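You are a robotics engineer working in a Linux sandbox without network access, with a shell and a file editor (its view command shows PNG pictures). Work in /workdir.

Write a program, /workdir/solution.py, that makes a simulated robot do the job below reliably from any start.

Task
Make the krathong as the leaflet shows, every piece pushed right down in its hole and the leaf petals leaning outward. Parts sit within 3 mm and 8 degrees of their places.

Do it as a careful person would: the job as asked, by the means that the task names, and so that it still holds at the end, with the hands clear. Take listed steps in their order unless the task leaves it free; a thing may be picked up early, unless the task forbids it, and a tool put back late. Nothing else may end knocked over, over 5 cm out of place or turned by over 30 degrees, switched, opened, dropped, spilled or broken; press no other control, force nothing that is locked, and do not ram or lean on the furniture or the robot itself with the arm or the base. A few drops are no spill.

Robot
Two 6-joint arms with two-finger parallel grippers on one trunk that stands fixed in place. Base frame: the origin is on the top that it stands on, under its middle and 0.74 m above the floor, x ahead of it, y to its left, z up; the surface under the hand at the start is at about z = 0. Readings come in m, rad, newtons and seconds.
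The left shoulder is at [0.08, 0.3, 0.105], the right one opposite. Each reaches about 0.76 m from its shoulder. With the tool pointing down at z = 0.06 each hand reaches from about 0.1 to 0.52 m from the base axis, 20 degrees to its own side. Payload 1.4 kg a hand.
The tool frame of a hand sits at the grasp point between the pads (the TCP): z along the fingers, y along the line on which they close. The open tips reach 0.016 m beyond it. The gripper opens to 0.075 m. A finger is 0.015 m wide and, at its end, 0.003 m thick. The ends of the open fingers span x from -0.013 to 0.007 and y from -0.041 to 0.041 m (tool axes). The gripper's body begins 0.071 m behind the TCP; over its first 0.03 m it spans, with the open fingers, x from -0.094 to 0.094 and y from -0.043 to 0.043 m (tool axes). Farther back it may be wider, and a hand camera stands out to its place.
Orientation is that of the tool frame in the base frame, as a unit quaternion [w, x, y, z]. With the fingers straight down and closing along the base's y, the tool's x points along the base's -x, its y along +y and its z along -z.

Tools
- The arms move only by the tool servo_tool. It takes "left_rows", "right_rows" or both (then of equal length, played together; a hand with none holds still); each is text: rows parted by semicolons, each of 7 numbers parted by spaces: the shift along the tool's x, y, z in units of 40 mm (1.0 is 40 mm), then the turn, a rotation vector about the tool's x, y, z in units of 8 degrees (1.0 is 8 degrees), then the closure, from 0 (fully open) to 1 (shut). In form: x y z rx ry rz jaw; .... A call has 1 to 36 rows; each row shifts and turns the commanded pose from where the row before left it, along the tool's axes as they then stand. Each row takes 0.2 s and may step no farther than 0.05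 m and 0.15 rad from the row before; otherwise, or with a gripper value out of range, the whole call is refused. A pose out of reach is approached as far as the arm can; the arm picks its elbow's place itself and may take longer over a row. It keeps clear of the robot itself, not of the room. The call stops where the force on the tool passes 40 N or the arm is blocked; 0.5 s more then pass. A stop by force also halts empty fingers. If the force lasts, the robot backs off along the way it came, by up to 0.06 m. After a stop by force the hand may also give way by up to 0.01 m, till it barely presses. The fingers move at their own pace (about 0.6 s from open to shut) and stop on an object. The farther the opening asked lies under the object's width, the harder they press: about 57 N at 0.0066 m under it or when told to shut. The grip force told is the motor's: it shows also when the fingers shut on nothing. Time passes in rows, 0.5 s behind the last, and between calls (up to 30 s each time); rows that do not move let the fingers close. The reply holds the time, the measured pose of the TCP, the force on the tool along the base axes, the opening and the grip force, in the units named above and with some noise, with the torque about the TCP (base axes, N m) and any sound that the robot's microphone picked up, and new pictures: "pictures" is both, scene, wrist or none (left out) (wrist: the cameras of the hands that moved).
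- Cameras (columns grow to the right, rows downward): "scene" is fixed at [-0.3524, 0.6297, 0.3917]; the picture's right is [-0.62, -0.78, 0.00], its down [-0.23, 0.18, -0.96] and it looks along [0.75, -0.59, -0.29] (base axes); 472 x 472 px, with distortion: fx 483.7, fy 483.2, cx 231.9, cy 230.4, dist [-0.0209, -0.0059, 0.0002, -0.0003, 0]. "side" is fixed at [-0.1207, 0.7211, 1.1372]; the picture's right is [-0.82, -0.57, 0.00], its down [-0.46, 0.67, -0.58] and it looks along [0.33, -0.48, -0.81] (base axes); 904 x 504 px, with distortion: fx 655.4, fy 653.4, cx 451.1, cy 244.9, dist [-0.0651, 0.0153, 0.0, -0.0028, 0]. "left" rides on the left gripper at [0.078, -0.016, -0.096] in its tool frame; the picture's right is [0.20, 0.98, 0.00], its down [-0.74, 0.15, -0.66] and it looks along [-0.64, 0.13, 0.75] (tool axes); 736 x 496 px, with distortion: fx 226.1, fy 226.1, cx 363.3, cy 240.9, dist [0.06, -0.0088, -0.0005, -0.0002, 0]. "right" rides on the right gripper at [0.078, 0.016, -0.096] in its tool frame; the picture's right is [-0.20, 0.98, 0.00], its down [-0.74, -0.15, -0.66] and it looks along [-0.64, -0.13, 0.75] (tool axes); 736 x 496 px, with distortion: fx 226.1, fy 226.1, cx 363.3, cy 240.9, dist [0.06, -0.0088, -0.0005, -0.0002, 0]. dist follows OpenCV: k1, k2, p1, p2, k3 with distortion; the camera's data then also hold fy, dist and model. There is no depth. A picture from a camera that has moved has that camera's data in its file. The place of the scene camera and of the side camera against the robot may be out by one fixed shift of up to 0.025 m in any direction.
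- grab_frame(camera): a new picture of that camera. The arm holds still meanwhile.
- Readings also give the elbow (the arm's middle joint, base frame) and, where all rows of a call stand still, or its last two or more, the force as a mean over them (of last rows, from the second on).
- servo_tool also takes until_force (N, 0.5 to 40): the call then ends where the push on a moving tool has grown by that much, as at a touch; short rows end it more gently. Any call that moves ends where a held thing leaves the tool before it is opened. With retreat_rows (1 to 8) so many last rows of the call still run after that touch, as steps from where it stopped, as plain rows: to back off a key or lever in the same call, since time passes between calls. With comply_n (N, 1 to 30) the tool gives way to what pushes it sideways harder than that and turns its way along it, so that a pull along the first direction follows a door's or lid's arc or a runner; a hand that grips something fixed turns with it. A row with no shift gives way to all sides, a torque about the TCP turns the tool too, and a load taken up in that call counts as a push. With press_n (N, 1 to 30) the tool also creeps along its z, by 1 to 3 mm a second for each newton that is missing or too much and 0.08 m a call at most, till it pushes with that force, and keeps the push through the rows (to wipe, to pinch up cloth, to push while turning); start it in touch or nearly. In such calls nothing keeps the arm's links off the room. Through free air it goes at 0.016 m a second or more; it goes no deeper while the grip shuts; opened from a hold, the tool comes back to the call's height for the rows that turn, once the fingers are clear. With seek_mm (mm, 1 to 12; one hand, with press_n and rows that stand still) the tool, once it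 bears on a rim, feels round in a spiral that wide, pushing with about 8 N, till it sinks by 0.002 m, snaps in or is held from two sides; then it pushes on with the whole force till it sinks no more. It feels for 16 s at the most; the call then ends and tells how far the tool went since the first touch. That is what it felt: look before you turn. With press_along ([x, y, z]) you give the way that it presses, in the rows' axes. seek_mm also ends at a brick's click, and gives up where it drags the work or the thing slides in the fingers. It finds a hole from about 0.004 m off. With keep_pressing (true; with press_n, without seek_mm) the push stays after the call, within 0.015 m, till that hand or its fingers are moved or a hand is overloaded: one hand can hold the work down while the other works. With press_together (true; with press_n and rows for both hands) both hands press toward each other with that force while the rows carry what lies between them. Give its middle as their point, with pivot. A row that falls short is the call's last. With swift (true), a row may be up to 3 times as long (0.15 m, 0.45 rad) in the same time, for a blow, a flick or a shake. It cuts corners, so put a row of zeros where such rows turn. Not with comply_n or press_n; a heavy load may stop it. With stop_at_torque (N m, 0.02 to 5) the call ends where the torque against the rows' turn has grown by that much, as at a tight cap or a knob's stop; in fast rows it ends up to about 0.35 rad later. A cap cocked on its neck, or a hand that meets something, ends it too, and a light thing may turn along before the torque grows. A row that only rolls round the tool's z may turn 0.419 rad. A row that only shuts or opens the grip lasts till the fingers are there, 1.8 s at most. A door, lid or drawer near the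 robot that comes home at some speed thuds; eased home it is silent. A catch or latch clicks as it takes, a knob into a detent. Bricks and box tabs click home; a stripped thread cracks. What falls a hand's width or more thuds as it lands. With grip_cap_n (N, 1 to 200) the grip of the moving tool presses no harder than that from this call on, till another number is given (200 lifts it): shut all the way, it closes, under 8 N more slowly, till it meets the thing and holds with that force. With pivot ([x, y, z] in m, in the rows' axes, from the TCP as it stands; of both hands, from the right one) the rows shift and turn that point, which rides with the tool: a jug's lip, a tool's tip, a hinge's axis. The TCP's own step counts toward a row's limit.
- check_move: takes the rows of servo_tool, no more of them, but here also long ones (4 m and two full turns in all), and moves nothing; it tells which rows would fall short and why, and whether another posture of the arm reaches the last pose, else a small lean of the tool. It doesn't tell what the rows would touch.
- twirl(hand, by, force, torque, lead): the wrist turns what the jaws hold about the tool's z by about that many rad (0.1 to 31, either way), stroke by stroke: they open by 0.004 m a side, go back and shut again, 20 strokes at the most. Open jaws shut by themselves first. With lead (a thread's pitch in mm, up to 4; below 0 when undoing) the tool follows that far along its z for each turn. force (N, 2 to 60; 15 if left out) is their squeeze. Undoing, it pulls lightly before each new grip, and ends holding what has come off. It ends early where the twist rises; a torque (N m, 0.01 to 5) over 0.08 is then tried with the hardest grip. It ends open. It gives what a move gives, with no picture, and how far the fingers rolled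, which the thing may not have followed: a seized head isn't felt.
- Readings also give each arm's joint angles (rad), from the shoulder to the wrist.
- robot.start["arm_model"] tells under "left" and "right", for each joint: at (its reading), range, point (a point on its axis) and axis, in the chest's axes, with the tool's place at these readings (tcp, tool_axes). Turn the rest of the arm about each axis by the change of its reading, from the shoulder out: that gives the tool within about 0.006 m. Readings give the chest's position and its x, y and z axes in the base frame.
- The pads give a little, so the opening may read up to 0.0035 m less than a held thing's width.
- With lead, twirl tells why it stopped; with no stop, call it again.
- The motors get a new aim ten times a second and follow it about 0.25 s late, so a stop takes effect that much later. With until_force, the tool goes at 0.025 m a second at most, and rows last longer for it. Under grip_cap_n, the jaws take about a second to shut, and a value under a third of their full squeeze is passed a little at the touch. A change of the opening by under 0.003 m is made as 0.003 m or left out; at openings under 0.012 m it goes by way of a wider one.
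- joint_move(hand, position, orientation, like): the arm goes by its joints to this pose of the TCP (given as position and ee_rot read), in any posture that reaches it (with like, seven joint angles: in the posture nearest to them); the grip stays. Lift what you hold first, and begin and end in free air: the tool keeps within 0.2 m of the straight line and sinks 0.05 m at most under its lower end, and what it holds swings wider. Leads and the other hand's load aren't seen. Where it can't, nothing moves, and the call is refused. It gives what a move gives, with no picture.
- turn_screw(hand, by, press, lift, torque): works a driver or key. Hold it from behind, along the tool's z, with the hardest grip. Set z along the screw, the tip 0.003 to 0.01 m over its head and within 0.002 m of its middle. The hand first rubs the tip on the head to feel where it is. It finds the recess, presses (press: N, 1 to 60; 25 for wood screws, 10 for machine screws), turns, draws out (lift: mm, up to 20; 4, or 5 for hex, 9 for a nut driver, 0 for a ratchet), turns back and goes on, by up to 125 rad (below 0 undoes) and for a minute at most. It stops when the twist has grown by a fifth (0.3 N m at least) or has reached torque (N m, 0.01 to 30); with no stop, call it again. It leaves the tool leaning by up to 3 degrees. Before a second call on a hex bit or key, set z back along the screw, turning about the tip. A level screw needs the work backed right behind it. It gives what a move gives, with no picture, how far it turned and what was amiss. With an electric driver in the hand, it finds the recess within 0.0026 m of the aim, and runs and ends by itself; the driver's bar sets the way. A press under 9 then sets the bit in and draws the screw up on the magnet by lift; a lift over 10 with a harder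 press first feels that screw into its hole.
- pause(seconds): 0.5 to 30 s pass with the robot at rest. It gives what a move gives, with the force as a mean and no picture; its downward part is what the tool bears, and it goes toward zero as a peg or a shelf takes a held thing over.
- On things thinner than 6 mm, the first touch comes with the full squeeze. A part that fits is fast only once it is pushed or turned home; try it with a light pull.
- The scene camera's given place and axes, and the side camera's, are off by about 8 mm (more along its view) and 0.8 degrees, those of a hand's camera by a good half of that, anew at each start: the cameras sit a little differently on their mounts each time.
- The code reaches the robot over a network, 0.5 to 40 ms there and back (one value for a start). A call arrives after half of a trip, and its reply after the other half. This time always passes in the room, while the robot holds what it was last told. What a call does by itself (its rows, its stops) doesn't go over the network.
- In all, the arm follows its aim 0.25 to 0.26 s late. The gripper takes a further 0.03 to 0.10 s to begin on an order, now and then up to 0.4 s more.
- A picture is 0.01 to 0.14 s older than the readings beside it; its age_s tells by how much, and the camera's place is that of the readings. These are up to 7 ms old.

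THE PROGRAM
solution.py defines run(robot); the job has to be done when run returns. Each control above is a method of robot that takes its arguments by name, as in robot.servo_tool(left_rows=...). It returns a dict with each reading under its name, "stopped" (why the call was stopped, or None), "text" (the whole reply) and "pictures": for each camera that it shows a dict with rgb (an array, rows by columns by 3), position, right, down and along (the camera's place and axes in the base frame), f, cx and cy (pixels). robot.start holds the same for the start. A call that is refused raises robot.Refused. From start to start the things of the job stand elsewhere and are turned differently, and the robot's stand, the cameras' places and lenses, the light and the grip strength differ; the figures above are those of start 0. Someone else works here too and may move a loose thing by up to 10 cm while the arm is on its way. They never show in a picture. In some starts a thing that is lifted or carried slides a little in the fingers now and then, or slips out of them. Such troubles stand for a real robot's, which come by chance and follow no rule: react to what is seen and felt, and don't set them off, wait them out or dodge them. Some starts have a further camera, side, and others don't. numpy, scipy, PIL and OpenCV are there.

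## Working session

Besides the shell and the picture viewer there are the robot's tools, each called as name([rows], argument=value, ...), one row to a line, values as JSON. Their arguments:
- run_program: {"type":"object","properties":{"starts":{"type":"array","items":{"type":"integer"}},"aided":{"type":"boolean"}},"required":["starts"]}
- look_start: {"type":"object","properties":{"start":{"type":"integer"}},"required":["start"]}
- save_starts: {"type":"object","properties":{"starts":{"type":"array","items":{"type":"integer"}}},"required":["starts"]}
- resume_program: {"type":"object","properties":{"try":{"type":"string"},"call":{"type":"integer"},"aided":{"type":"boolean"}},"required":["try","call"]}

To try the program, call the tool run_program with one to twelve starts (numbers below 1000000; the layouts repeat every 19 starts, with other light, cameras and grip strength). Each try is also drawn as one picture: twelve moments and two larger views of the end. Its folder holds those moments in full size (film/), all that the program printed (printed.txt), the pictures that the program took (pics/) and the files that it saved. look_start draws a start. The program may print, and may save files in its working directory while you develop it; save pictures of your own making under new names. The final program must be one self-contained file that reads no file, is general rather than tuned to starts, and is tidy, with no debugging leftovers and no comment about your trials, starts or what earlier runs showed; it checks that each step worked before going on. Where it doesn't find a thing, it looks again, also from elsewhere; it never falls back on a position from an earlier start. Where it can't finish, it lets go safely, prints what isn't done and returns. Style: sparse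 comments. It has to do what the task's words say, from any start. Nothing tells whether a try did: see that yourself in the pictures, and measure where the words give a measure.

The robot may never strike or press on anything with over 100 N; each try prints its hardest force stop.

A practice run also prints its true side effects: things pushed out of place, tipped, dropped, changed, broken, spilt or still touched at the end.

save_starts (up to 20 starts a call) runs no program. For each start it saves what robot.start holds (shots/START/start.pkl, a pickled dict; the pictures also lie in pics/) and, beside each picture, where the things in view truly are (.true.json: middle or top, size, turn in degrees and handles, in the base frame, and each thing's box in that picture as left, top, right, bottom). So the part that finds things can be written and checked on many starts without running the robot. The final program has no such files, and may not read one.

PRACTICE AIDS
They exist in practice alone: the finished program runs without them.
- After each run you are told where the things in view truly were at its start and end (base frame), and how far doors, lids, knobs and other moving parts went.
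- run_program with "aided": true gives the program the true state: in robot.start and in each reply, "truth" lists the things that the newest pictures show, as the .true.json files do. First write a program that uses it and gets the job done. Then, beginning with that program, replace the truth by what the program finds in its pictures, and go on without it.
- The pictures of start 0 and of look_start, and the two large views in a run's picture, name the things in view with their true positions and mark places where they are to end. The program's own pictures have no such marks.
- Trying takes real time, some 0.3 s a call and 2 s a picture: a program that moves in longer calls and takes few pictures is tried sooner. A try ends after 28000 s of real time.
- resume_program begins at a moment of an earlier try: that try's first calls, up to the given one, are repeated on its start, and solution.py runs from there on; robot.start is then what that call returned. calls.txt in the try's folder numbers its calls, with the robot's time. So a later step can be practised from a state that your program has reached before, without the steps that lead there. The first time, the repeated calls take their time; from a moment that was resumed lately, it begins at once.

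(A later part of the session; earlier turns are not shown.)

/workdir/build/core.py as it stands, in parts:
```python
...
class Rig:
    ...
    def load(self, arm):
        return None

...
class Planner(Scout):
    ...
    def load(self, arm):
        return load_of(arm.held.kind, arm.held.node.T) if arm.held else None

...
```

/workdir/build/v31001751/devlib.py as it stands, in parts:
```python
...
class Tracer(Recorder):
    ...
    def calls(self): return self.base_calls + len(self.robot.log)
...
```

```bash
cd /workdir && python3 tmp/dg.py 036_start9; cat runs/036_start0/printed.txt | tail -n 5; tail -n 2 runs/036_start0/calls.txt | cut -c1-300;  tail -n 2 runs/036_start10/calls.txt | cut -c1-300
```

```text
 |77 mapped {mar: 0, ama: 0, pet: 0, can: 0, inc: 0}
 |77 pick mar [ 0.2 -0.47 0.02] t0 R l-14 r0.2 c0.4 |87 cl s30.6/3.5 p30.6/3.5 s30.6/3.3 |90 set mar in 1 R l-8 |110 ++ 1 mar
 |114 pick mar [ 0.28 -0.28 0.03] t0 R l-11 r0.1 c0.5 |116 !! the mar is not where it was < pick refit |124 closer [(mar, 0.81, 0), (ama, 0.68, 0), (mar, 0.68, 114)]
 |125 pick mar [ 0.27 -0.4 0.04] t0 R l-13 r0.2 c0.5 |136 cl s29.7/5.0 p29.7/5.0 s29.7/5.1 |140 set mar in 2 R l-8 |185 ++ 2 mar
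 |189 pick mar [ 0.32 -0.28 0.03] t114 R l-115 r0.5 c3.2 |200 cl s34.1/1.2 p30.1/5.5 s30.1/5.1 |205 upright mar R l-116 swing -92 c2.7 at [0.34 0. 0.15] |225 lean now 0 hold 8.9 |226 set mar in 0 R l0 |238 !! the mar has turned in the fingers < set_in lowest |239 upright mar R l69 swing 45 c2.1 at [ 0.23 -0.09 0.12] |255 lean now 25 hold 8.8 |256 upright mar R l25 swing 73 c2.0 at [ 0.3 -0.21 0.17] |265 !! something is in the way of the left hand < upright settle |265 upright mar R l21 swing 69 c1.9 at [0.23 0.15 0.14] |275 !! something is in the way of the left hand < upright settle |275 upright mar R l53 swing 53 c1.7 at [ 0.22 -0.01 0.11] |292 lean now -14 hold -4.8 |293 upright mar R l-14 swing 33 c2.3 at [ 0.21 -0.09 0.15] |302 !! something is in the way of the left hand < upright settle |302 upright mar R l-18 swing 29 c2.5 at [0.32 0.03 0.18] |318 lean now -91 hold 4.1 |319 upright mar R l-91 swing -67 c1.8 at [ 0.25 -0.24 0.13] |329 !! something is in the way of the left hand < upright settle |329 upright mar R l-99 swing -75 c2.2 at [ 0.42 -0.01 0.12] |346 lean now -29 hold 6.2 |347 set mar in 0 R l-29 |366 ++ 0 mar
 |370 pick ama [ 0.3 -0.34 0.03] t0 R l-13 r0.2 c0.5 |381 cl s24.2/0.6 p19.6/18.6 s17.6/0.0 |384 !! the ama has left the fingers < pick check_hold |385 call 381 right stopped in row 1 (right hand): the held thing left the tool; the commanded pose is now the [-0. |394 closer [] |402 closer [(ama, 0.68, 87)]
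 |403 pick ama [ 0.33 -0.53 0.03] t0 R l-14 r0.2 c0.5 |415 cl s22.9/0.8 p22.9/1.6 s22.9/1.2 |418 set ama in 5 R l-11 |438 ++ 5 ama
 |442 pick ama [ 0.43 -0.24 0.02] t0 R l-14 r0.2 c0.6 |453 cl s20.0/6.0 p18.9/2.5 s19.4/4.6 |456 set ama in 4 R l-13 |476 ++ 4 ama
 |482 pick ama [ 0.3 -0.22 0.01] t87 R l54 r0.9 c3.1 |486 !! the ama is not where it was < pick refit |495 closer [(ama, 0.56, 90)]
 |496 pick ama [ 0.3 -0.22 0.01] t90 R l-75 r1.3 c3.4 |513 cl s23.5/0.4 p23.5/0.9 s23.5/0.7 s23.5/0.3 p23.5/0.6 s23.5/1.2 s23.5/0.6 p23.5/1.0 s23.5/0.4 |516 upright ama R l-84 swing -36 c2.1 at [ 0.26 -0.2 0.12] |526 !! something is in the way of the left hand < upright settle |526 upright ama R l-76 swing -28 c2.5 at [ 0.34 -0.28 0.12] |536 !! something is in the way of the left hand < upright settle....... |584 !! the ama has left the fingers < upright check_hold |593 closer [(ama, 0.00, 29)] |601 closer [(ama, 0.65, 91)]
 |602 pick ama [0.31 0.04 0.01] t91 R l46 r1.4 c3.5 |618 cl s21.8/1.2 p21.8/1.7 s21.8/2.0 |621 upright ama R l52 swing 100 c1.1 at [ 0.18 -0.05 0.11] |643 !! the ama has left the fingers < upright check_hold
 |644 pick pet [0.28 0.11 0.06] t0 R l-22 r0.4 c2.6 |655 cl s44.0/1.5 p40.7/3.3 s40.7/3.4 |659 set pet in 7 R l-27 |678 ++ 7 pet
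 |686 pick pet [0.37 0.11 0.06] t0 R l-33 r0.6 c3.4 |698 cl s41.1/10.1 p39.8/3.0 s39.8/3.3 |702 set pet in 9 R l-33 |723 ++ 9 pet
 |727 pick pet [0.39 0.04 0.02] t91 R l-107 r1.3 c4.4 |738 cl s41.8/4.6 p41.4/2.0 s41.4/2.2 |741 upright pet R l-106 swing -66 c1.8 at [ 0.32 -0.26 0.16] |750 !! something is in the way of the left hand < upright settle |750 upright pet R l-106 swing -66 c1.7 at [0.25 0.13 0.13] |765 !! something is in the way of the left hand < upright settle |765 upright pet R l-106 swing -66 c1.5 at [ 0.2 -0.13 0.17] |781 lean now -44 hold 3.6 |782 set pet in 11 R l-44 |800 ++ 11 pet
 |804 pick pet [0.28 0.2 0.06] t0 R l-41 r1.1 c3.9 |818 cl s43.3/7.1 p42.2/2.7 s42.2/2.0 |822 upright pet R l-40 swing -24 c1.3 at [0.21 0.12 0.13] |831 !! something is in the way of the left hand < upright settle |831 upright pet R l-41 swing -25 c1.2 at [0.2 0.04 0.12] |846 lean now -10 hold 6.4 |847 set pet in 13 R l-10 |850 !! row 22 (row 22: joint 4 at its end (1 is at the shoulder); short by 0.01 m and 0.035 rad) < set_in locate w |850 call 850 left row 22 (row 22: joint 4 at its end (1 is at the shoulder); short by 0.01 m and 0.035 rad) [1.28  |850 set pet in 6 R l-10 |878 ++ 6 pet
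 |882 pick pet [0.35 0.32 0.06] t3 L l-12 r1.7 c4.2 |885 !! the pet is not where it was < pick refit |894 closer [(pet, 0.89, 0), (pet, 0.87, 107), (pet, 0.72, 76), (pet, 0.78, 106)]
 |895 pick pet [0.36 0.2 0.06] t0 R l-55 r0.8 c4.7 |908 cl s42.2/3.4 p42.0/2.2 s42.0/2.5 |912 upright pet R l-55 swing -31 c1.2 at [0.27 0.13 0.12] |925 lean now -14 hold 7.8 |926 set pet in 13 R l-14 |951 ++ 13 pet
 |955 pick pet [0.22 0.32 0.02] t107 L l-106 r0.8 c5.1 |966 cl s41.4/5.0 p40.7/2.3 s40.7/2.6 |969 lay down pet L |985 closer [(pet, 0.60, 107)] |993 closer [(pet, 0.75, 107)]
 |994 pick pet [0.14 0.1 0.01] t107 R l-86 r1.0 c4.2 |1007 cl s40.7/9.9 p39.2/3.7 s39.2/4.1 |1010 upright pet R l-84 swing -36 c1.5 at [ 0.31 -0.27 0.16] |1024 lean now -47 hold 1.1 |1025 set pet in 12 R l-47 |1048 ++ 12 pet
 |1052 pick pet [0.4 0.4 0.01] t106 L l-130 r0.8 c5.0 |1064 cl s43.6/1.3 p40.0/3.4 s40.0/3.1 |1067 upright pet L l-129 swing -81 c1.9 at [ 0.19 -0.01 0.18] |1081 lean now -38 hold 1.4 |1082 set pet in 10 L l-38 |1096 !! the pet has turned in the fingers < set_in lowest |1097 lay down pet L |1112 closer [(pet, 0.58, 106)] |1120 closer [(pet, 0.80, 106)]
 |1121 pick pet [0.13 0.09 0.01] t106 L l-89 r0.9 c4.9 |1123 gone 1 sh0.19/62 |1123 !! the base or a rack has been moved < pick refit fix
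 |1124 look again |1156 missing {mar: 0, ama: 0, pet: 0, can: 0, inc: 0}
 |1156 pick pet [0.13 0.09 0.01] t106 R l100 r1.1 c4.6 |1166 cl s43.3/0.9 p40.0/3.0 s40.0/3.1 |1169 upright pet R l101 swing 69 c1.7 at [0.4 0.09 0.17] |1183 lean now 25 hold 5.3 |1184 set pet in 10 R l25 |1205 ++ 10 pet
 |1209 pick pet [0.44 0.29 0.03] t76 L l-115 r0.3 c6.3 |1219 cl s43.8/2.7 p43.8/2.5 s43.8/2.2 |1222 lay down pet L |1239 closer [(pet, 0.82, 78)]
 |1240 pick pet [ 0.15 -0.12 0. ] t78 R l-71 r0.5 c4.4 |1254 cl s40.0/6.9 p39.4/3.8 s39.4/3.4 |1257 upright pet R l-75 swing -51 c1.5 at [0.2 0.03 0.13] |1271 lean now -4 hold 8.2 |1272 set pet in 14 R l-4 |1293 ++ 14 pet
 |1297 pick pet [0.5 0.2 0.01] t95 L l57 r1.6 c6.6 |1310 cl s40.9/2.6 p40.9/3.0 s40.9/2.0 |1313 upright pet L l60 swing 28 c1.2 at [0.27 0.17 0.14] |1327 lean now 30 hold 3.5 |1328 set pet in 8 L l30 |1350 ++ 8 pet
 |1354 pick can [ 0.44 -0.32 0.06] t0 R l-25 r0.1 c0.4 |1363 cl s12.1/11.7 p12.1/11.3 |1367 set can in 15 R l-26 |1400 ++ 15 can
 |1404 pick inc [ 0.44 -0.43 0.07] t3 R l-40 r0.0 c0.5 |1414 cl s4.2/12.0 p4.4/10.1 |1420 set inc in 18 R l-40 |1445 ++ 18 inc
 |1451 pick inc [ 0.44 -0.49 0.07] t2 R l-37 r0.1 c0.6 |1467 cl s4.4/10.9 p4.4/10.9 |1471 set inc in 17 R l-34 |1537 !! the inc has turned in the fingers < set_in lowest |1538 set inc in 17 R l-59 |1600 ++ 17 inc
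 |1604 pick inc [ 0.44 -0.37 0.07] t2 R l-39 r0.1 c0.8 |1614 cl s4.2/10.9 p4.2/10.8 |1618 set inc in 16 R l-37 |1669 ++ 16 inc |1673 inspect 18 |1690 end
819 1458.3 s grab_frame
820 1459.0 s servo_tool
1254 2536.1 s grab_frame
1255 2536.1 s grab_frame
```

```bash
cd /workdir && cat prog/d_rig.py
```

```text
# ---------------------------------------------------------------- the arms

OPEN = 75 * MM
ROOM, FAR = 10 * MM, 35 * MM
PARK, ALOFT = np.array([[0, -0.35, 1.6, 1.3, 1.57, 0], [0, -0.25, 0.9, 1.3, 1.57, 0]])
# How far the hand may go for a turn of each joint.
LEVERS = np.array([0.45, 0.45, 0.35, 0.25, 0.2, 0.12])
SHAKE = 0.012 * np.array([1, 1, -1.4, 0.8, -1, 1])
# What the readings may be out by: joint zeros, the foot's pose, the camera's pose on the hand, and sag.
ERROR_SPREAD = np.r_[DEG * np.array([1, 1, 1, 4, 4, 2]), [12 * MM] * 3, [DEG] * 3, [6 * MM] * 3, [0.5 * DEG] * 3,
                     [0.3 * DEG] * 4]


class Arm:
    def __init__(self, hand, start):
        self.hand, self.error, self.held = hand, np.zeros(len(ERROR_SPREAD)), None
        self.gains = np.ones(3, np.float32)
        # Near its present posture: how a picture has corrected the pose, and how far the aim must lead the tool.
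        self.drift, self.lead = np.eye(4), np.zeros(3)
        self.read(start)
        self.aim, self.asked = self.q, OPEN
        picture = start['pictures'][hand]
        self.lens = Lens(picture)
        self.given_mount = inv(fk(hand, self.q)) @ camera_pose(picture)

    def read(self, reply):
        angles = np.delete(reply[self.hand + '_joint angles'], 2)
        finer = ik(self.hand, pose(fk(self.hand, angles)[:3, :3], reply[self.hand + '_position']))
        self.q = finer if np.abs(finer - angles).max() < 0.01 else angles
        self.width, self.squeeze = reply[self.hand + '_grip_width'], reply[self.hand + '_gripper_force']

    def offsets(self, q, error):
        fore = q[..., 1] + q[..., 2] - np.pi / 2
        sag = np.zeros(np.shape(q))
        sag[..., 1] = error[18] * np.sin(q[..., 1]) + error[19] * np.cos(fore)
        sag[..., 2] = error[20] * np.cos(fore)
        sag[..., 3] = error[21] * np.cos(fore + q[..., 3])
        return error[:6] + sag

    def stand(self, error):
        return self.drift @ pose(p=foot(self.hand)) @ twist(error[6:12]) @ pose(p=-foot(self.hand))

    def mount(self, error=None):
        return self.given_mount @ twist((self.error if error is None else error)[12:18])

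    def tool(self, q=None, error=None):
        """Where the tool truly is at these readings."""
        q, error = self.q if q is None else q, self.error if error is None else error
        return self.stand(error) @ fk(self.hand, q + self.offsets(q, error))

    def joints(self, T):
        """The readings at which the tool truly is at these poses."""
        q = ik(self.hand, inv(self.stand(self.error)) @ T)
        return q - self.offsets(q - self.error[:6], self.error)

    def balls(self, q, width, load=None):
        """Centres and radii of balls that fill the arm: the links first, then the hand and its load."""
        stand, local = self.stand(self.error), hand_balls(self.hand, width, load)
        tool, points = chain(self.hand, q + self.offsets(q, self.error))
        up = np.cross(points[:, 4] - points[:, 3], np.cross(EZ, points[:, 0] - foot(self.hand)))
        corner = points[:, 1] + 0.035 * unit(points[:, 2] - points[:, 1] + 0.2 * (points[:, 1] - points[:, 0]))
        links = np.concatenate([LINK_BLEND @ points, np.stack([corner, points[:, 4] + 0.055 * unit(up)], 1)], 1)
        centres = np.concatenate([links, apply(tool, local[..., :3])], 1)
        return apply(stand, centres), np.r_[LINK_RADII, hand_balls(self.hand, 0, load)[:, 3]]

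    def blockers(self, joints=5):
        """The arm as it hides things from a camera, up to a joint or whole."""
        points = np.vstack([foot(self.hand), chain(self.hand, self.q + self.offsets(self.q, self.error))[1][:joints]])
        links = [Solid(np.vstack([a + 0.04 * BEVELS, b + 0.04 * BEVELS])) for a, b in zip(points, points[1:])]
        motor = Shape([Solid(lathe([(0.033, -0.08), (0.033, -0.2)], 8) - CRANK * EX),
                       Solid(box((0, -0.034, -0.122), (0.104, 0.01, -0.09)) * [1, SIDE[self.hand], 1])])
        hand = [Thing(motor, self.tool()), Thing(gripper(self.width), self.tool())]
        return [Thing(Shape(links), self.stand(self.error))] + hand * (joints == 5)


def link_balls():
    ends = np.eye(5)
    blend = [(1 - s) * ends[a] + s * ends[a + 1] for a, count in enumerate((6, 2, 5, 2)) for s in np.arange(count) / count]
    return np.array(blend + [ends[4]]), MM * np.array([60] + [48] * 5 + [55] * 2 + [45] * 5 + [52] * 3 + [55, 48])


LINK_BLEND, LINK_RADII = link_balls()
LINKS = len(LINK_RADII)


class Balls:
    """An arm as an obstacle."""

    def __init__(self, centres, radii):
        self.centres, self.radii = centres, radii
        self.points = np.vstack([centres - radii[:, None], centres + radii[:, None]])

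    def distance(self, P):
        return (cdist(P, self.centres) - self.radii).min(1)


def gaps(centres, radii, things):
    """The gap between each ball and the nearest thing or the table, up to FAR."""
    flat, r = centres.reshape(-1, 3), np.broadcast_to(radii, centres.shape[:-1]).ravel()
    out = np.minimum(flat[:, 2] - r, FAR)
    low = np.flatnonzero(flat[:, 2] - r < 0.15 + FAR)
    for thing in things:
        T = thing.T
        corners = apply(T, thing.shape.points)
        a, b = corners.min(0), corners.max(0)
        near = low if b[2] < 0.15 else np.arange(len(flat))
        for k in (1, 0, 2):
            near = near[np.abs(flat[near, k] - (a[k] + b[k]) / 2) - r[near] < (b[k] - a[k]) / 2 + FAR]
        if len(near):
            out[near] = np.minimum(out[near], thing.shape.distance(apply(inv(T), flat[near])) - r[near])
    return out.reshape(centres.shape[:-1])


def rod_distance(P, a, b):
    t = (((P - a) * (b - a)).sum(-1) / ((b - a) ** 2).sum(-1)).clip(0, 1)
    return norm(P - a - t[..., None] * (b - a))


class Rig:
    """Moves the arms round what is known to be on the table."""

    def __init__(self, robot):
        self.robot = robot
        self.left, self.right = Arm('left', robot.start), Arm('right', robot.start)
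        self.arms = (self.left, self.right)

    def other(self, arm):
        return self.right if arm is self.left else self.left

    def obstacles(self):
        raise NotImplementedError

    def load(self, arm):
        return None

    def as_obstacle(self, arm, q=None, width=None, margin=14 * MM):
        centres, radii = arm.balls((arm.q if q is None else q)[None], arm.width if width is None else width,
                                   self.load(arm))
        return Thing(Balls(centres[0], radii + margin))

    def room(self, arm, q, width, things, load=None, each=False):
        """The least gap between the arm, in each of these postures, and the things or the robot itself."""
        centres, radii = arm.balls(q, width, load)
        out = gaps(centres[:, 2:], radii[2:], things)
        hand, wrist = centres[:, LINKS:], centres[:, LINKS - 3] - foot(arm.hand)
        own = [rod_distance(hand, foot(side), foot(side) + [0.01, 0, SHOULDER_Z]) - 0.05 for side in SIDE]
        own = np.min(own + [rod_distance(hand, centres[:, :1], centres[:, 6:7]) - 0.045], 0) - radii[LINKS:]
        # With its wrist over its foot, an arm can't follow the rows.
        ahead = (wrist * polar(-SIDE[arm.hand] * q[:, 0])).sum(1) - 0.05
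        out = np.minimum(np.minimum(out[:, LINKS - 2:], own), np.minimum(out[:, :LINKS - 2].min(1), ahead)[:, None])
        return out if each else out.min(1)

    def rows(self, arm, path, width):
        T = fk(arm.hand, np.vstack([arm.aim, path]))
        steps = untwist(inv(T[:-1]) @ T[1:]) / np.repeat([40 * MM, 8 * DEG], 3)
        return ';'.join(' '.join('%.6f' % v for v in [*step, 1 - width / OPEN]) for step in steps)

    def play(self, arm, path, **options):
        for k in range(0, len(path), 36):
            part = np.array(path[k:k + 36])
            reply = self.robot.servo_tool(**{arm.hand + '_rows': self.rows(arm, part, arm.asked)}, **options)
            for each in self.arms:
                each.read(reply)
            trouble = reply['stopped'] or next((v for key, v in reply.items() if 'out of reach' in key), None)
            arm.aim = arm.q if trouble else part[-1]
            if trouble:
                raise Setback(trouble)

    def grip(self, arm, width, **options):
        arm.asked = width
        with contextlib.suppress(Setback):
            self.play(arm, [arm.aim], **options)

    def slide(self, arm, stops, step=8 * MM, shake=0.0, **options):
        """Goes along straight lines, bent only where a joint would pass its limit. Shaking undoes the joints' friction."""
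        stops = [arm.tool(arm.aim), *shifted(np.reshape(stops, (-1, 4, 4)), arm.lead)]
        path = arm.joints(np.vstack([straight(A, B, step) for A, B in zip(stops, stops[1:])]))
        if slack(path).min() < -0.15:
            raise Setback('out of reach')
        if shake:
            path = np.vstack([path] + [path[-1]] * 8)
            k = np.arange(len(path))[::-1, None]
            path = path + shake * SHAKE * (-1) ** k * np.minimum(k / 8, 1) * ((k <= 8) | (step < MM))
        self.play(arm, path.clip(Q_LOW, Q_HIGH), **options)

    def settle(self, arm, T, within=0.7 * MM, point=np.zeros(3), shake=0.8):
        """Corrects the aim till the readings put this point of the tool in its place."""
        for gain in (0.7, 0.5, 0.4, 0.3):
            self.slide(arm, T, shake=shake)
            miss = apply(T, point) - apply(arm.tool(), point)
            if norm(miss * [1, 1, 0.5]) < within:
                return
            arm.lead = (arm.lead + gain * miss).clip(-8 * MM, 8 * MM)
        if norm(miss * [1, 1, 0.5]) > 6 * MM:
            raise Setback('something is in the way of the %s hand' % arm.hand)

    def raised(self, arm, q, rise):
        """A posture with the tool higher by so much, leaning outward as far as it has to."""
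        T = arm.tool(q)
        axis = unit(np.cross(T[:3, 3] - foot(arm.hand), EZ))
        options = arm.joints(pose(turn(axis, DEG * np.arange(0, 60, 2)) @ T[:3, :3], T[:3, 3] + rise * EZ))
        fine = slack(options) > 0.02
        return options[np.argmax(fine)] if fine.any() else q

    def trace(self, arm, stops, things):
        """Postures at short steps through the stops, and the room at each."""
        path = [stops[0][None]]
        for a, b in zip(stops, stops[1:]):
            n = int(np.abs(b - a) @ LEVERS / (9 * MM)) + 1
            path.append(a + (b - a) * np.arange(1, n + 1)[:, None] / n)
        path = np.vstack(path)
        return path, self.room(arm, path, max(arm.asked, arm.width), things, self.load(arm))

    def stops(self, arm, ends, things, patience):
        """Postures between which the arm keeps clear: over the top if that does, else by trees grown from both ends."""
        least = np.minimum(self.room(arm, ends, max(arm.asked, arm.width), things, self.load(arm)), ROOM) - 1.5 * MM

        def reach(*stops):
            path, room = self.trace(arm, stops, things)
            tight = room < (least + 0.05 * np.abs(path[:, None] - ends) @ LEVERS).min(1).clip(None, ROOM)
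            return not tight.any(), path[max(np.argmax(np.r_[tight, True]) - 1, 0)]

        def nearest(tree, q):
            return min(tree, key=lambda branch: np.abs(branch[-1] - q) @ LEVERS)

        for attempt in range(14):
            rises = RNG.uniform(0.01, 0.07 if attempt < 7 else 0.2, 2)
            stops = [ends[0], *[self.raised(arm, q, rise) for q, rise in zip(ends, rises) if attempt], ends[1]]
            if reach(*stops)[0]:
                return stops
        trees = [[[end]] for end in ends]
        for attempt in range(patience):
            own, far = trees[attempt % 2], trees[1 - attempt % 2]
            aim = own[RNG.integers(len(own))][-1]
            aim = self.raised(arm, aim, RNG.uniform(0, 0.1)) + RNG.normal(0, 0.3 * RNG.random() ** 2, 6) / LEVERS * 0.6
            branch = nearest(own, aim)
            tip = reach(branch[-1], aim.clip(Q_LOW + 0.03, Q_HIGH - 0.03))[1]
            if np.abs(tip - branch[-1]).max() > 0.02:
                own.append(branch + [tip])
                other = nearest(far, tip)
                if reach(tip, other[-1])[0]:
                    found = (own[-1] + other[::-1])[::-1 if attempt % 2 else 1]
                    stops, k = found[:1], 0
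                    while k < len(found) - 1:
                        k = next(n for n in range(len(found) - 1, k, -1) if n == k + 1 or reach(found[k], found[n])[0])
                        stops.append(found[k])
                    return stops
        return None

    def route(self, arm, goal, things, patience=500):
        """Rows to the goal that keep clear of the things and the other arm; short ones where it is tight."""
        ends, other = np.array([arm.aim, goal]), self.as_obstacle(self.other(arm))
        centres, radii = arm.balls(ends, max(arm.asked, arm.width), self.load(arm))
        other.shape.radii -= np.clip(ROOM - min((other.distance(each) - radii).min() for each in centres), 0, 14 * MM)
        things = things + [other]
        stops = self.stops(arm, ends, things, patience)
        if stops is None:
            return None
        path, room = self.trace(arm, stops, things)
        T = fk(arm.hand, path)
        far, wide = gap(T[:-1], T[1:])
        way = np.r_[0, np.cumsum(np.maximum(far, 0.3 * wide))]
        pace = np.minimum(1.1 * ndimage.minimum_filter1d(room, 5), 12 * MM + 0.6 * (way[-1] - way)).clip(8 * MM, 38 * MM)
        ticks = np.r_[0, np.cumsum(np.diff(way) / pace[1:])]
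        at = np.linspace(0, ticks[-1], int(ticks[-1]) + 2)[1:]
        return np.stack([np.interp(at, ticks, angles) for angles in path.T], -1)

    def travel(self, arm, goal, make_way=False, patience=500):
        """Goes to a posture; the other arm makes way if it may and has to."""
        if np.isnan(goal).any():
            raise Setback('out of reach')
        other, goal, path = self.other(arm), goal.clip(Q_LOW + 0.01, Q_HIGH - 0.01), None
        arm.drift, arm.lead = np.eye(4), np.zeros(3)
        for aside in [other.q, PARK, ALOFT][:3 if make_way else 1]:
            last = aside is ALOFT or not make_way
            if path is None and (last or self.apart(arm, goal, other, aside) > 6 * ROOM):
                if aside is not other.q:
                    with contextlib.suppress(Setback):
                        self.travel(other, aside)
                path = self.route(arm, goal, self.obstacles(), patience if last else 80)
        if path is None:
            raise Setback('no clear way for the %s arm' % arm.hand)
        self.play(arm, [*path, goal, goal])

    def apart(self, arm, q, other, other_q):
        (a, ra), (b, rb) = arm.balls(q[None], OPEN), other.balls(other_q[None], OPEN)
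        return (cdist(a[0], b[0]) - ra[:, None] - rb).min()

    def look(self, arm, hiding=()):
        other = self.other(arm)
        for _ in range(3):
            picture = self.robot.grab_frame(camera=arm.hand)['pictures'][arm.hand]
            if gap(camera_pose(picture), fk(arm.hand, arm.q) @ arm.given_mount)[1] < 0.22 * DEG:
                break
            self.play(arm, [arm.aim])
        return View(arm, picture['rgb'], [*arm.blockers(3), *other.blockers(), *hiding])

    def viewpoints(self, arm, targets, distance, elevation, most=250, also=()):
        """Clear postures from which the hand's camera has one of the targets in its picture."""
        count, targets = 30000, np.atleast_2d(targets)
        targets = targets[RNG.integers(len(targets), size=count)]
        pitch, yaw, roll = RNG.uniform([0.2, -1, -2], [2.1, 1, 2], (count, 3)).T
        R = (turn(EZ, heading(targets - foot(arm.hand)) + RNG.normal(0, 0.3, count)) @ turn(EY, pitch)
             @ turn(EZ, yaw) @ turn(EX, roll) @ TOOL_AT_REST @ arm.mount()[:3, :3])
        spot = np.c_[RNG.uniform([-0.9, -0.8], [0.9, 0.1], (count, 2)), np.ones(count)]
        ray = (R @ unit(spot)[..., None])[..., 0]
        k = np.abs(np.arcsin(-ray[:, 2]) / DEG - np.mean(elevation)) < np.ptp(elevation) / 2
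        q = arm.joints(pose(R, targets - RNG.uniform(*distance, (count, 1)) * ray)[k] @ inv(arm.mount()))
        q = q[slack(q) > 0.04][:most]
        if not len(q):
            return q
        things = [*self.obstacles(), self.as_obstacle(self.other(arm)), *also]
        return q[self.room(arm, q, arm.asked, things, self.load(arm)) > ROOM + 2 * MM]

    def in_sight(self, arm, q, points, margin=15):
        """Which points the camera has in its picture, past its own fingers, in each posture."""
        local = apply(inv(arm.tool(q)), points)
        mount = arm.mount()
        seen = arm.lens.covers(apply(inv(mount), local), margin)
        seen[seen] = ~gripper(arm.asked).crossed(mount[:3, 3], local[seen], 3 * MM)
        return seen
```

```bash
cd /workdir && dmesg 2>/dev/null | tail -n 3; cat > tmp/y1.py <<'E'
import pickle,glob,re,sys,numpy as np
rows=[]
for d in sorted(glob.glob('/workdir/runs/03[56]_start*')):
    try: L=pickle.load(open(d+'/calls.pkl','rb'))
    except Exception: continue
    for i,(n,k,r) in enumerate(L):
        if n=='servo_tool' and k.get('grip_cap_n',200)<8:
            h='left' if 'left_rows' in k else 'right'
            j=i-1
            while 'time_s' not in L[j][2] or h+'_grip_width' not in L[j][2]: j-=1
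            if L[i-1][0]=='servo_tool' and L[i-2][0]=='pause' : continue
            w0=L[j][2][h+'_grip_width']*1e3; t0=L[j][2]['time_s']
            s=' '.join('%.1f/%.1f(%.1f)'%(x[2][h+'_grip_width']*1e3,x[2][h+'_gripper_force'],x[2]['time_s']-y[2]['time_s']) for x,y in zip(L[i:i+3],[L[j]]+L[i:i+2]) if h+'_grip_width' in x[2] and 'time_s' in y[2])
            rows.append((k['grip_cap_n'],r['time_s']-t0,'%s %4d w0 %.0f %s'%(d[-11:].replace('_start','s').lstrip('/s'),i+1,w0,s)))
for c in (1,2,3):
    print('cap',c)
    for _,_,s in sorted(r for r in rows if r[0]==c)[::1 if c<3 else 4]: print(' ',s)
E
python3 tmp/y1.py
```

```text
cap 1
  036s16  450 w0 33 22.8/7.7(1.1) 20.7/3.6(1.0) 20.7/3.6(0.7)
  036s5  561 w0 33 21.9/7.7(1.2) 20.9/3.9(1.0) 20.9/3.4(0.7)
  036s16  569 w0 33 24.2/0.3(1.2) 18.9/0.6(1.0) 22.3/0.8(1.5)
  036s1  232 w0 34 23.5/1.0(1.3) 23.5/0.8(1.0) 23.5/0.8(0.7)
  036s1  282 w0 32 22.7/0.6(1.3) 22.7/1.1(1.0) 22.7/1.1(0.7)
  036s1  329 w0 33 23.0/0.6(1.3) 23.0/1.2(1.0) 23.0/0.6(0.7)
  036s14  326 w0 33 24.3/1.6(1.3) 24.3/0.8(1.0) 24.3/0.8(0.7)
  036s3  321 w0 33 23.1/1.4(1.3) 23.1/0.8(1.0) 23.1/0.4(0.7)
  036s3  372 w0 33 23.4/0.8(1.3) 23.4/0.6(1.0) 23.4/0.2(0.7)
  036s5  636 w0 33 23.2/0.6(1.3) 23.2/0.7(1.0) 23.2/0.6(0.8)
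  036s9  379 w0 33 24.2/0.6(1.3) 19.6/18.6(1.1) 17.6/0.0(1.0)
  035s17  381 w0 33 23.0/1.3(1.3) 23.0/2.0(1.0) 23.0/1.0(0.8)
  036s3  273 w0 33 23.1/0.2(1.3) 23.1/0.4(1.0) 23.1/0.5(0.7)
  036s9  413 w0 33 22.9/0.8(1.3) 22.9/1.6(1.1) 22.9/1.2(0.7)
  036s5  704 w0 33 23.5/1.5(1.4) 23.5/0.9(1.0) 23.5/1.3(0.7)
  036s14  266 w0 33 23.1/1.4(1.4) 23.1/1.2(1.0) 23.1/1.3(0.7)
  036s16  495 w0 33 23.7/1.0(1.4) 23.7/0.5(1.0) 23.7/0.1(0.7)
  036s9  505 w0 33 23.5/0.4(1.4) 23.5/0.9(1.0) 23.5/0.7(0.8)
  035s2  268 w0 37 22.4/10.4(1.5) 21.3/4.2(1.1) 21.3/3.3(0.7)
  035s2  326 w0 37 21.7/7.5(1.5) 21.0/4.3(1.0) 21.0/3.8(0.8)
  036s9  616 w0 33 21.8/1.2(1.5) 21.8/1.7(1.0) 21.8/2.0(0.8)
  035s17  340 w0 37 22.8/0.7(1.6) 22.8/1.8(1.0) 22.8/1.5(0.7)
  035s2  226 w0 37 22.4/1.8(1.6) 22.4/1.9(1.0) 22.4/2.3(0.7)
  035s1  245 w0 41 22.2/1.4(1.7) 22.2/1.9(1.0) 22.2/1.5(0.7)
  035s1  282 w0 40 22.2/10.1(1.7) 21.0/2.5(1.0) 21.0/3.7(0.8)
  035s4  272 w0 40 21.7/9.9(1.7) 20.6/3.9(1.0) 20.6/3.6(0.8)
  035s12 1036 w0 30 20.2/2.4(1.9) 20.2/2.3(1.0) 20.0/2.4(0.8)
  035s4  341 w0 42 23.6/0.5(1.9) 23.6/1.1(1.0) 23.6/0.9(0.7)
  036s14  218 w0 33 20.2/6.1(1.9) 20.1/4.8(1.0) 20.1/4.8(0.7)
  036s9  451 w0 33 20.0/6.0(1.9) 18.9/2.5(1.1) 19.4/4.6(0.7)
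  035s12  620 w0 39 23.2/0.9(2.0) 23.2/1.5(1.0) 23.2/1.5(0.8)
  035s17  299 w0 41 23.5/0.9(2.0) 23.5/0.6(1.0) 23.5/0.5(0.7)
  035s1  208 w0 40 20.3/6.6(2.2) 20.0/5.4(1.0) 20.0/5.8(0.7)
cap 2
  036s1  186 w0 44 34.3/12.4(1.0) 31.5/2.7(1.1) 31.5/3.0(0.7)
  036s14  172 w0 44 33.5/3.6(1.1) 33.2/2.7(1.0) 33.2/2.4(0.7)
  035s12  322 w0 44 34.0/2.0(1.3) 34.0/2.1(1.1) 34.0/2.1(0.7)
  036s5  421 w0 44 33.8/1.4(1.3) 31.5/16.9(1.0) 29.4/6.5(0.7)
  036s5  460 w0 44 32.4/9.8(1.3) 31.3/2.9(1.1) 31.3/4.3(0.7)
  036s9  198 w0 44 34.1/1.2(1.3) 30.1/5.5(1.0) 30.1/5.1(0.8)
  035s4  217 w0 46 33.8/12.9(1.3) 30.7/3.8(1.0) 30.7/3.6(0.7)
  036s1  101 w0 44 32.8/9.8(1.3) 30.7/3.5(1.0) 30.7/3.8(0.7)
  036s14   90 w0 44 34.3/1.1(1.3) 34.3/1.0(1.0) 34.3/2.1(0.8)
  036s14 1236 w0 44 32.1/9.6(1.3) 30.9/4.8(1.0) 30.9/4.6(0.8)
  036s14  132 w0 44 34.7/1.3(1.4) 34.7/1.6(1.0) 34.7/1.2(0.7)
  036s3  202 w0 44 33.0/7.5(1.4) 32.0/3.6(1.0) 32.0/3.3(0.7)
  035s2  161 w0 47 34.3/1.4(1.5) 30.1/4.6(1.1) 30.4/5.4(0.7)
  035s4   92 w0 49 33.0/8.9(1.5) 30.7/2.9(1.0) 30.7/3.6(0.7)
  035s12  114 w0 48 33.1/9.1(1.6) 31.9/3.4(1.0) 31.9/3.6(0.7)
  035s2   86 w0 49 32.5/3.2(1.6) 32.5/2.8(1.0) 32.5/2.7(0.8)
  035s17  117 w0 48 32.6/8.9(1.6) 31.7/3.8(1.0) 31.7/3.7(0.7)
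  035s17  250 w0 52 33.1/6.4(1.7) 32.4/2.9(1.0) 32.4/3.1(0.8)
  035s1  132 w0 51 31.8/4.2(1.7) 31.2/2.3(1.0) 31.2/2.6(0.8)
  035s1  170 w0 50 32.0/8.3(1.7) 31.0/2.6(1.0) 31.0/3.4(0.7)
  035s12  260 w0 52 33.1/5.3(1.7) 32.6/3.0(1.1) 32.6/3.1(0.7)
  035s4  160 w0 49 34.2/1.2(1.7) 29.8/4.8(1.0) 29.8/4.9(0.7)
  035s17  161 w0 52 32.4/10.1(1.7) 31.0/4.1(1.0) 31.0/4.4(0.8)
  035s2  124 w0 51 32.2/3.3(1.7) 32.2/3.3(1.0) 32.2/2.8(0.8)
  036s16  126 w0 44 30.1/5.6(1.8) 29.9/4.5(1.1) 29.9/5.1(0.7)
  036s3  140 w0 44 30.4/5.8(1.8) 28.1/5.7(1.0) 28.1/5.6(0.7)
  036s1  140 w0 44 30.0/6.4(1.9) 29.7/5.0(1.0) 29.7/4.8(0.7)
  036s16   90 w0 44 30.6/8.4(1.9) 29.9/5.2(1.0) 29.9/5.4(0.7)
  036s3  102 w0 44 30.4/5.7(1.9) 30.0/5.3(1.0) 30.0/4.5(0.7)
  036s5  194 w0 44 30.8/4.8(1.9) 30.6/4.3(1.1) 30.6/4.0(0.7)
  035s1   95 w0 52 31.5/7.2(1.9) 30.7/3.7(1.0) 30.7/3.3(0.7)
  036s9  134 w0 44 29.7/5.0(1.9) 29.7/5.0(1.1) 29.7/5.1(0.7)
  036s5  138 w0 44 29.9/0.5(2.0) 26.2/14.5(1.0) 29.7/2.1(0.8)
  036s9   85 w0 44 30.6/3.5(2.0) 30.6/3.5(1.0) 30.6/3.3(0.8)
cap 3
  036s1  899 w0 50 42.3/8.1(0.9) 41.3/3.4(1.0) 41.3/3.1(0.7)
  035s1  566 w0 51 41.0/5.3(1.1) 40.8/4.1(1.0) 40.8/3.7(0.8)
  035s12 2003 w0 51 41.0/3.6(1.2) 40.9/3.4(1.0) 40.9/3.1(0.8)
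  036s3  424 w0 55 41.6/7.5(1.3) 40.6/3.8(1.0) 40.6/3.7(0.7)
  035s1  416 w0 54 41.5/5.0(1.3) 41.0/3.4(1.0) 41.0/3.3(0.7)
  035s1  358 w0 57 42.3/7.3(1.4) 41.5/3.1(1.0) 41.5/3.6(0.7)
  035s12 2081 w0 55 42.8/3.8(1.4) 42.5/2.2(1.0) 42.5/2.6(0.8)
  035s12 1412 w0 55 40.3/4.4(1.5) 40.1/4.2(1.1) 40.1/4.0(0.7)
  035s2  406 w0 58 41.3/3.2(1.5) 41.3/3.3(1.0) 41.3/3.6(0.8)
  036s1  476 w0 56 41.0/5.0(1.5) 41.0/3.9(1.0) 41.0/4.0(0.7)
  036s3  889 w0 58 41.6/3.4(1.5) 41.3/3.2(1.0) 41.3/2.7(0.7)
  036s9  696 w0 55 41.1/10.1(1.5) 39.8/3.0(1.1) 39.8/3.3(0.7)
  036s14  541 w0 58 41.5/3.1(1.6) 41.1/3.5(1.0) 41.1/2.5(0.7)
  036s16  710 w0 56 40.9/7.4(1.6) 40.3/4.1(1.0) 40.3/3.8(0.7)
  036s5 1189 w0 60 40.7/3.7(1.7) 40.7/3.4(1.0) 40.7/3.9(0.7)
  035s17  959 w0 54 41.8/5.4(1.7) 41.3/3.8(1.0) 41.3/3.9(0.8)
  036s1  637 w0 62 42.0/2.5(1.7) 42.0/2.3(1.0) 42.3/1.9(0.7)
  036s1 1007 w0 58 39.8/5.8(1.7) 39.3/3.8(1.0) 39.3/3.8(0.7)
  036s14  653 w0 58 40.3/4.5(1.8) 40.1/3.9(1.0) 40.1/3.5(0.7)
  036s16  902 w0 61 40.9/6.4(1.9) 40.3/4.1(1.0) 40.3/4.6(0.7)
  036s14  863 w0 64 42.3/2.4(1.9) 42.3/2.0(1.1) 42.3/1.9(0.7)
  036s3 1024 w0 63 41.6/4.3(1.9) 41.3/2.2(1.0) 41.3/3.1(0.8)
  036s9 1217 w0 62 43.8/2.7(2.0) 43.8/2.5(1.0) 43.8/2.2(0.7)
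  036s14  498 w0 63 42.7/2.0(2.1) 42.7/1.8(1.1) 42.7/2.4(0.7)
  036s1  824 w0 56 38.5/1.6(2.3) 36.2/18.2(1.0) 36.5/6.9(1.2)
  035s1  490 w0 55 38.0/3.6(5.5) 38.0/3.4(1.0) 38.0/3.2(0.7)
```

```bash
cd /workdir
python3 tmp/dg.py 036_start1 | cut -c1-900
```

```text
 |89 mapped {mar: 0, ama: 0, pet: 0, can: 0, inc: 0}
 |89 pick mar [ 0.19 -0.34 0.02] t0 R l-15 r0.1 c0.5 |103 cl s32.8/9.8 p30.7/3.5 s30.7/3.8 |106 set mar in 1 R l-12 |128 ++ 1 mar
 |132 pick mar [ 0.27 -0.38 0.04] t0 R l-11 r0.2 c0.7 |142 cl s30.0/6.4 p29.7/5.0 s29.7/4.8 |146 set mar in 2 R l-8 |171 ++ 2 mar
 |175 pick mar [ 0.33 -0.38 0.03] t0 R l-22 r0.3 c0.8 |188 cl s34.3/12.4 p31.5/2.7 s31.5/3.0 |191 set mar in 0 R l-15 |220 ++ 0 mar
 |224 pick ama [ 0.32 -0.16 0.03] t1 R l-13 r0.1 c0.5 |234 cl s23.5/1.0 p23.5/0.8 s23.5/0.8 |237 set ama in 5 R l-11 |269 ++ 5 ama
 |273 pick ama [ 0.4 -0.45 0.03] t0 R l-17 r0.2 c0.8 |284 cl s22.7/0.6 p22.7/1.1 s22.7/1.1 |287 set ama in 4 R l-12 |315 ++ 4 ama
 |319 pick ama [ 0.39 -0.26 0.03] t0 R l-31 r0.3 c1.1 |334 cl s23.0/0.6 p23.0/1.2 s23.0/0.6 s23.0/1.0 p23.0/1.4 s23.0/1.4 |337 set ama in 3 R l-22 |357 ++ 3 ama
 |363 pick pet [0.27 0.21 0.06] t0 L l-21 r0.1 c3.1 |373 cl s43.5/2.2 p43.5/2.7 s43.7/3.1 |377 set pet in 13 L l-22 |399 ++ 13 pet
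 |403 pick pet [0.43 0.22 0.03] t76 L l32 r0.5 c4.2 |417 cl s43.0/2.4 p40.0/5.2 s40.0/5.5 |420 upright pet L l33 swing 33 c0.9 at [0.41 0.13 0.09] |433 lean now 4 hold 5.8 |434 set pet in 9 L l4 |463 ++ 9 pet
 |467 pick pet [0.22 0.3 0.02] t106 L l-107 r0.8 c5.3 |478 cl s41.0/5.0 p41.0/3.9 s41.0/4.0 |481 upright pet L l-106 swing -58 c1.4 at [0.21 0.01 0.14] |498 lean now -45 hold 4.3 |499 set pet in 10 L l-45 |564 ++ 10 pet
 |568 pick pet [0.47 0.45 0.02] t106 L l81 r0.8 c5.6 |580 cl s40.5/6.7 p40.3/4.2 s40.3/3.9 |583 upright pet L l82 swing 58 c1.4 at [0.24 0.14 0.14] |599 lean now 18 hold 6.0 |600 set pet in 8 L l18 |621 ++ 8 pet
 |625 pick pet [0.38 0.14 0.02] t93 L l55 r1.4 c5.3 |639 cl s42.0/2.5 p42.0/2.3 s42.3/1.9 |642 set pet in 11 L l49 |667 ++ 11 pet
 |671 pick pet [0.36 0.46 0.02] t95 L l60 r2.2 c6.4 |685 cl s43.7/1.7 p40.3/2.7 s40.3/3.5 |688 upright pet L l68 swing 68 c1.9 at [0.48 0.12 0.18] |706 !! the pet has left the fingers < upright check_hold |717 closer [(pet, 0.89, 106)]
 |718 pick pet [0.47 0.12 0.01] t106 L l-122 r1.0 c8.3 |730 cl s41.0/4.5 p40.8/3.7 s40.8/3.7 |733 lay down pet L |752 closer [(pet, 0.70, 107)]
 |753 pick pet [ 0.14 -0.05 0.01] t107 R l63 r1.2 c5.4 |765 cl s40.5/4.4 p40.5/3.9 s40.5/3.7 |768 upright pet R l61 swing 85 c3.8 at [ 0.28 -0.12 0.2 ] |783 lean now -20 hold 4.7 |784 set pet in 6 R l-20 |807 ++ 6 pet
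 |811 pick pet [0.2 0.4 0.02] t94 L l-91 r2.0 c8.2 |826 cl s38.5/1.6 p36.2/18.2 s36.5/6.9 |829 upright pet L l-88 swing -72 c3.2 at [ 0.19 -0.03 0.14] |841 !! stopped in row 31 (left hand): the held thing left the tool; the commanded pose is now the measured one < u |841 call 841 right stopped in row 31 (left hand): the held thing left the tool; the commanded pose is now the [ 0. |841 upright pet L l-88 swing -72 c2.7 at [0.45 0.24 0.15] |848 !! the pet has left the fingers < upright check_hold |858 closer [(pet, 0.87, 107), (pet, 0.80, 107), (pet, 0.00, 72)] |866 closer [(pet, 0.90, 107), (pet, 0.87, 107)]
 |867 pick pet [0.37 0.12 0.07] t41 L l-12 r0.2 c6.7 |870 !! the pet is not where it was < pick refit |878 closer [] |886 closer []
 |887 pick pet [0.47 0.3 0.02] t107 L l91 r4.2 c10.0 |901 cl s42.3/8.1 p41.3/3.4 s41.3/3.1 |904 upright pet L l88 swing 88 c3.9 at [0.26 0.12 0.22] |924 !! the pet has left the fingers < upright check_hold |936 closer [(pet, 0.00, 79), (pet, 0.33, 149)] |945 closer [(pet, 0.33, 53), (pet, 0.33, 160)]
 |946 pick pet [0.3 0.05 0.1 ] t53 R l-63 r1.4 c7.3 |949 !! the pet is not where it was < pick refit |962 closer [(pet, 0.00, 53), (pet, 0.33, 160)] |973 closer [(pet, 0.33, 160), (pet, 0.33, 101)] |984 closer [(pet, 0.33, 101), (pet, 0.77, 77)] |994 closer [(pet, 0.76, 77), (pet, 0.32, 52)]
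 |995 pick pet [0.21 0.03 0. ] t77 R l-64 r0.9 c6.0 |1009 cl s39.8/5.8 p39.3/3.8 s39.3/3.8 |1011 call 990 left row 30 (row 30: the arm would meet the robots body; short by 0.008 m and 0.017 rad) [ 1.36 -0.66 |1012 upright pet R l-58 swing -34 c1.4 at [ 0.21 -0.13 0.13] |1025 lean now -17 hold 8.1 |1026 set pet in 14 R l-17 |1049 ++ 14 pet |1063 closer [(pet, 0.77, 116)]
 |1064 pick pet [0.3 0.04 0.07] t116 R l63 r1.5 c7.3 |1079 cl False s18.7/2.7 p18.7/2.3 s18.7/1.9 |1080 !! the fingers missed the pet < pick |1091 closer [(pet, 0.65, 123)] |1092 shove [0.39 0.29 0.02] L to [0.39 0.16] c6.4 |1118 closer [(pet, 0.78, 118)]
 |1119 pick pet [0.39 0.13 0.01] t118 L l107 r1.3 c7.3 |1134 cl s42.5/2.9 p42.5/2.7 s42.5/3.0 |1137 upright pet L l109 swing 100 c2.1 at [0.37 0.25 0.18] |1153 !! the pet has left the fingers < upright check_hold |1162 closer [(pet, 0.90, 63)]
 |1163 pick pet [0.3 0.31 0.02] t63 L l23 r1.2 c4.3 |1175 cl s43.5/1.7 p40.0/5.0 s40.0/4.8 |1178 set pet in 12 L l18 |1201 ++ 12 pet |1205 shove [0.29 0.03 0.06] L to [ 0.23 -0.01] c3.7 |1223 !! something is in the way of the left hand < shove settle |1237 closer [] |1246 closer []
 |1247 look again |1280 missing {mar: 0, ama: 0, pet: 1, can: 0, inc: 0} |1280 !! no pet can be taken < work_on
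 |1280 look again |1312 missing {mar: 0, ama: 0, pet: 1, can: 0, inc: 0} |1312 !! no pet can be taken < work_on
 |1312 look again |1349 missing {mar: 0, ama: 0, pet: 1, can: 0, inc: 0} |1349 !! no pet can be taken < work_on
 |1349 look again |1393 closer [] |1393 missing {mar: 0, ama: 0, pet: 1, can: 0, inc: 0} |1393 !! no pet can be taken < work_on |1393 call 1371 right row 36 (row 36: the arm would meet the robots body; short by 0.004 m and 0.035 rad) [-2.02 -0.
 |1394 look again |1436 missing {mar: 0, ama: 0, pet: 1, can: 0, inc: 0} |1436 !! no pet can be taken < work_on
 |1436 look again |1481 closer [] |1481 missing {mar: 0, ama: 0, pet: 1, can: 0, inc: 0} |1481 !! no pet can be taken < work_on
 |1482 look again |1516 missing {mar: 0, ama: 0, pet: 1, can: 0, inc: 0} |1516 !! no pet can be taken < work_on
 |1516 pick can [ 0.43 -0.21 0.06] t0 R l-32 r0.1 c0.5 |1528 cl s12.5/7.5 p12.5/7.2 |1532 set can in 15 R l-28 |1554 ++ 15 can
 |1558 pick inc [ 0.43 -0.33 0.07] t2 R l-33 r0.1 c0.4 |1568 cl s3.7/55.8 p4.0/7.8 |1572 set inc in 17 R l-22 |1599 ++ 17 inc
 |1603 pick inc [ 0.43 -0.39 0.07] t1 R l-31 r0.1 c0.4 |1612 cl s4.0/19.0 p4.0/18.4 |1616 set inc in 16 R l-26 |1683 ++ 16 inc
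 |1687 pick inc [ 0.44 -0.27 0.07] t1 R l-33 r0.1 c0.5 |1698 cl s4.5/6.6 p4.5/6.5 |1702 set inc in 18 R l-33 |1724 ++ 18 inc |1730 inspect 18 |1747 end
```

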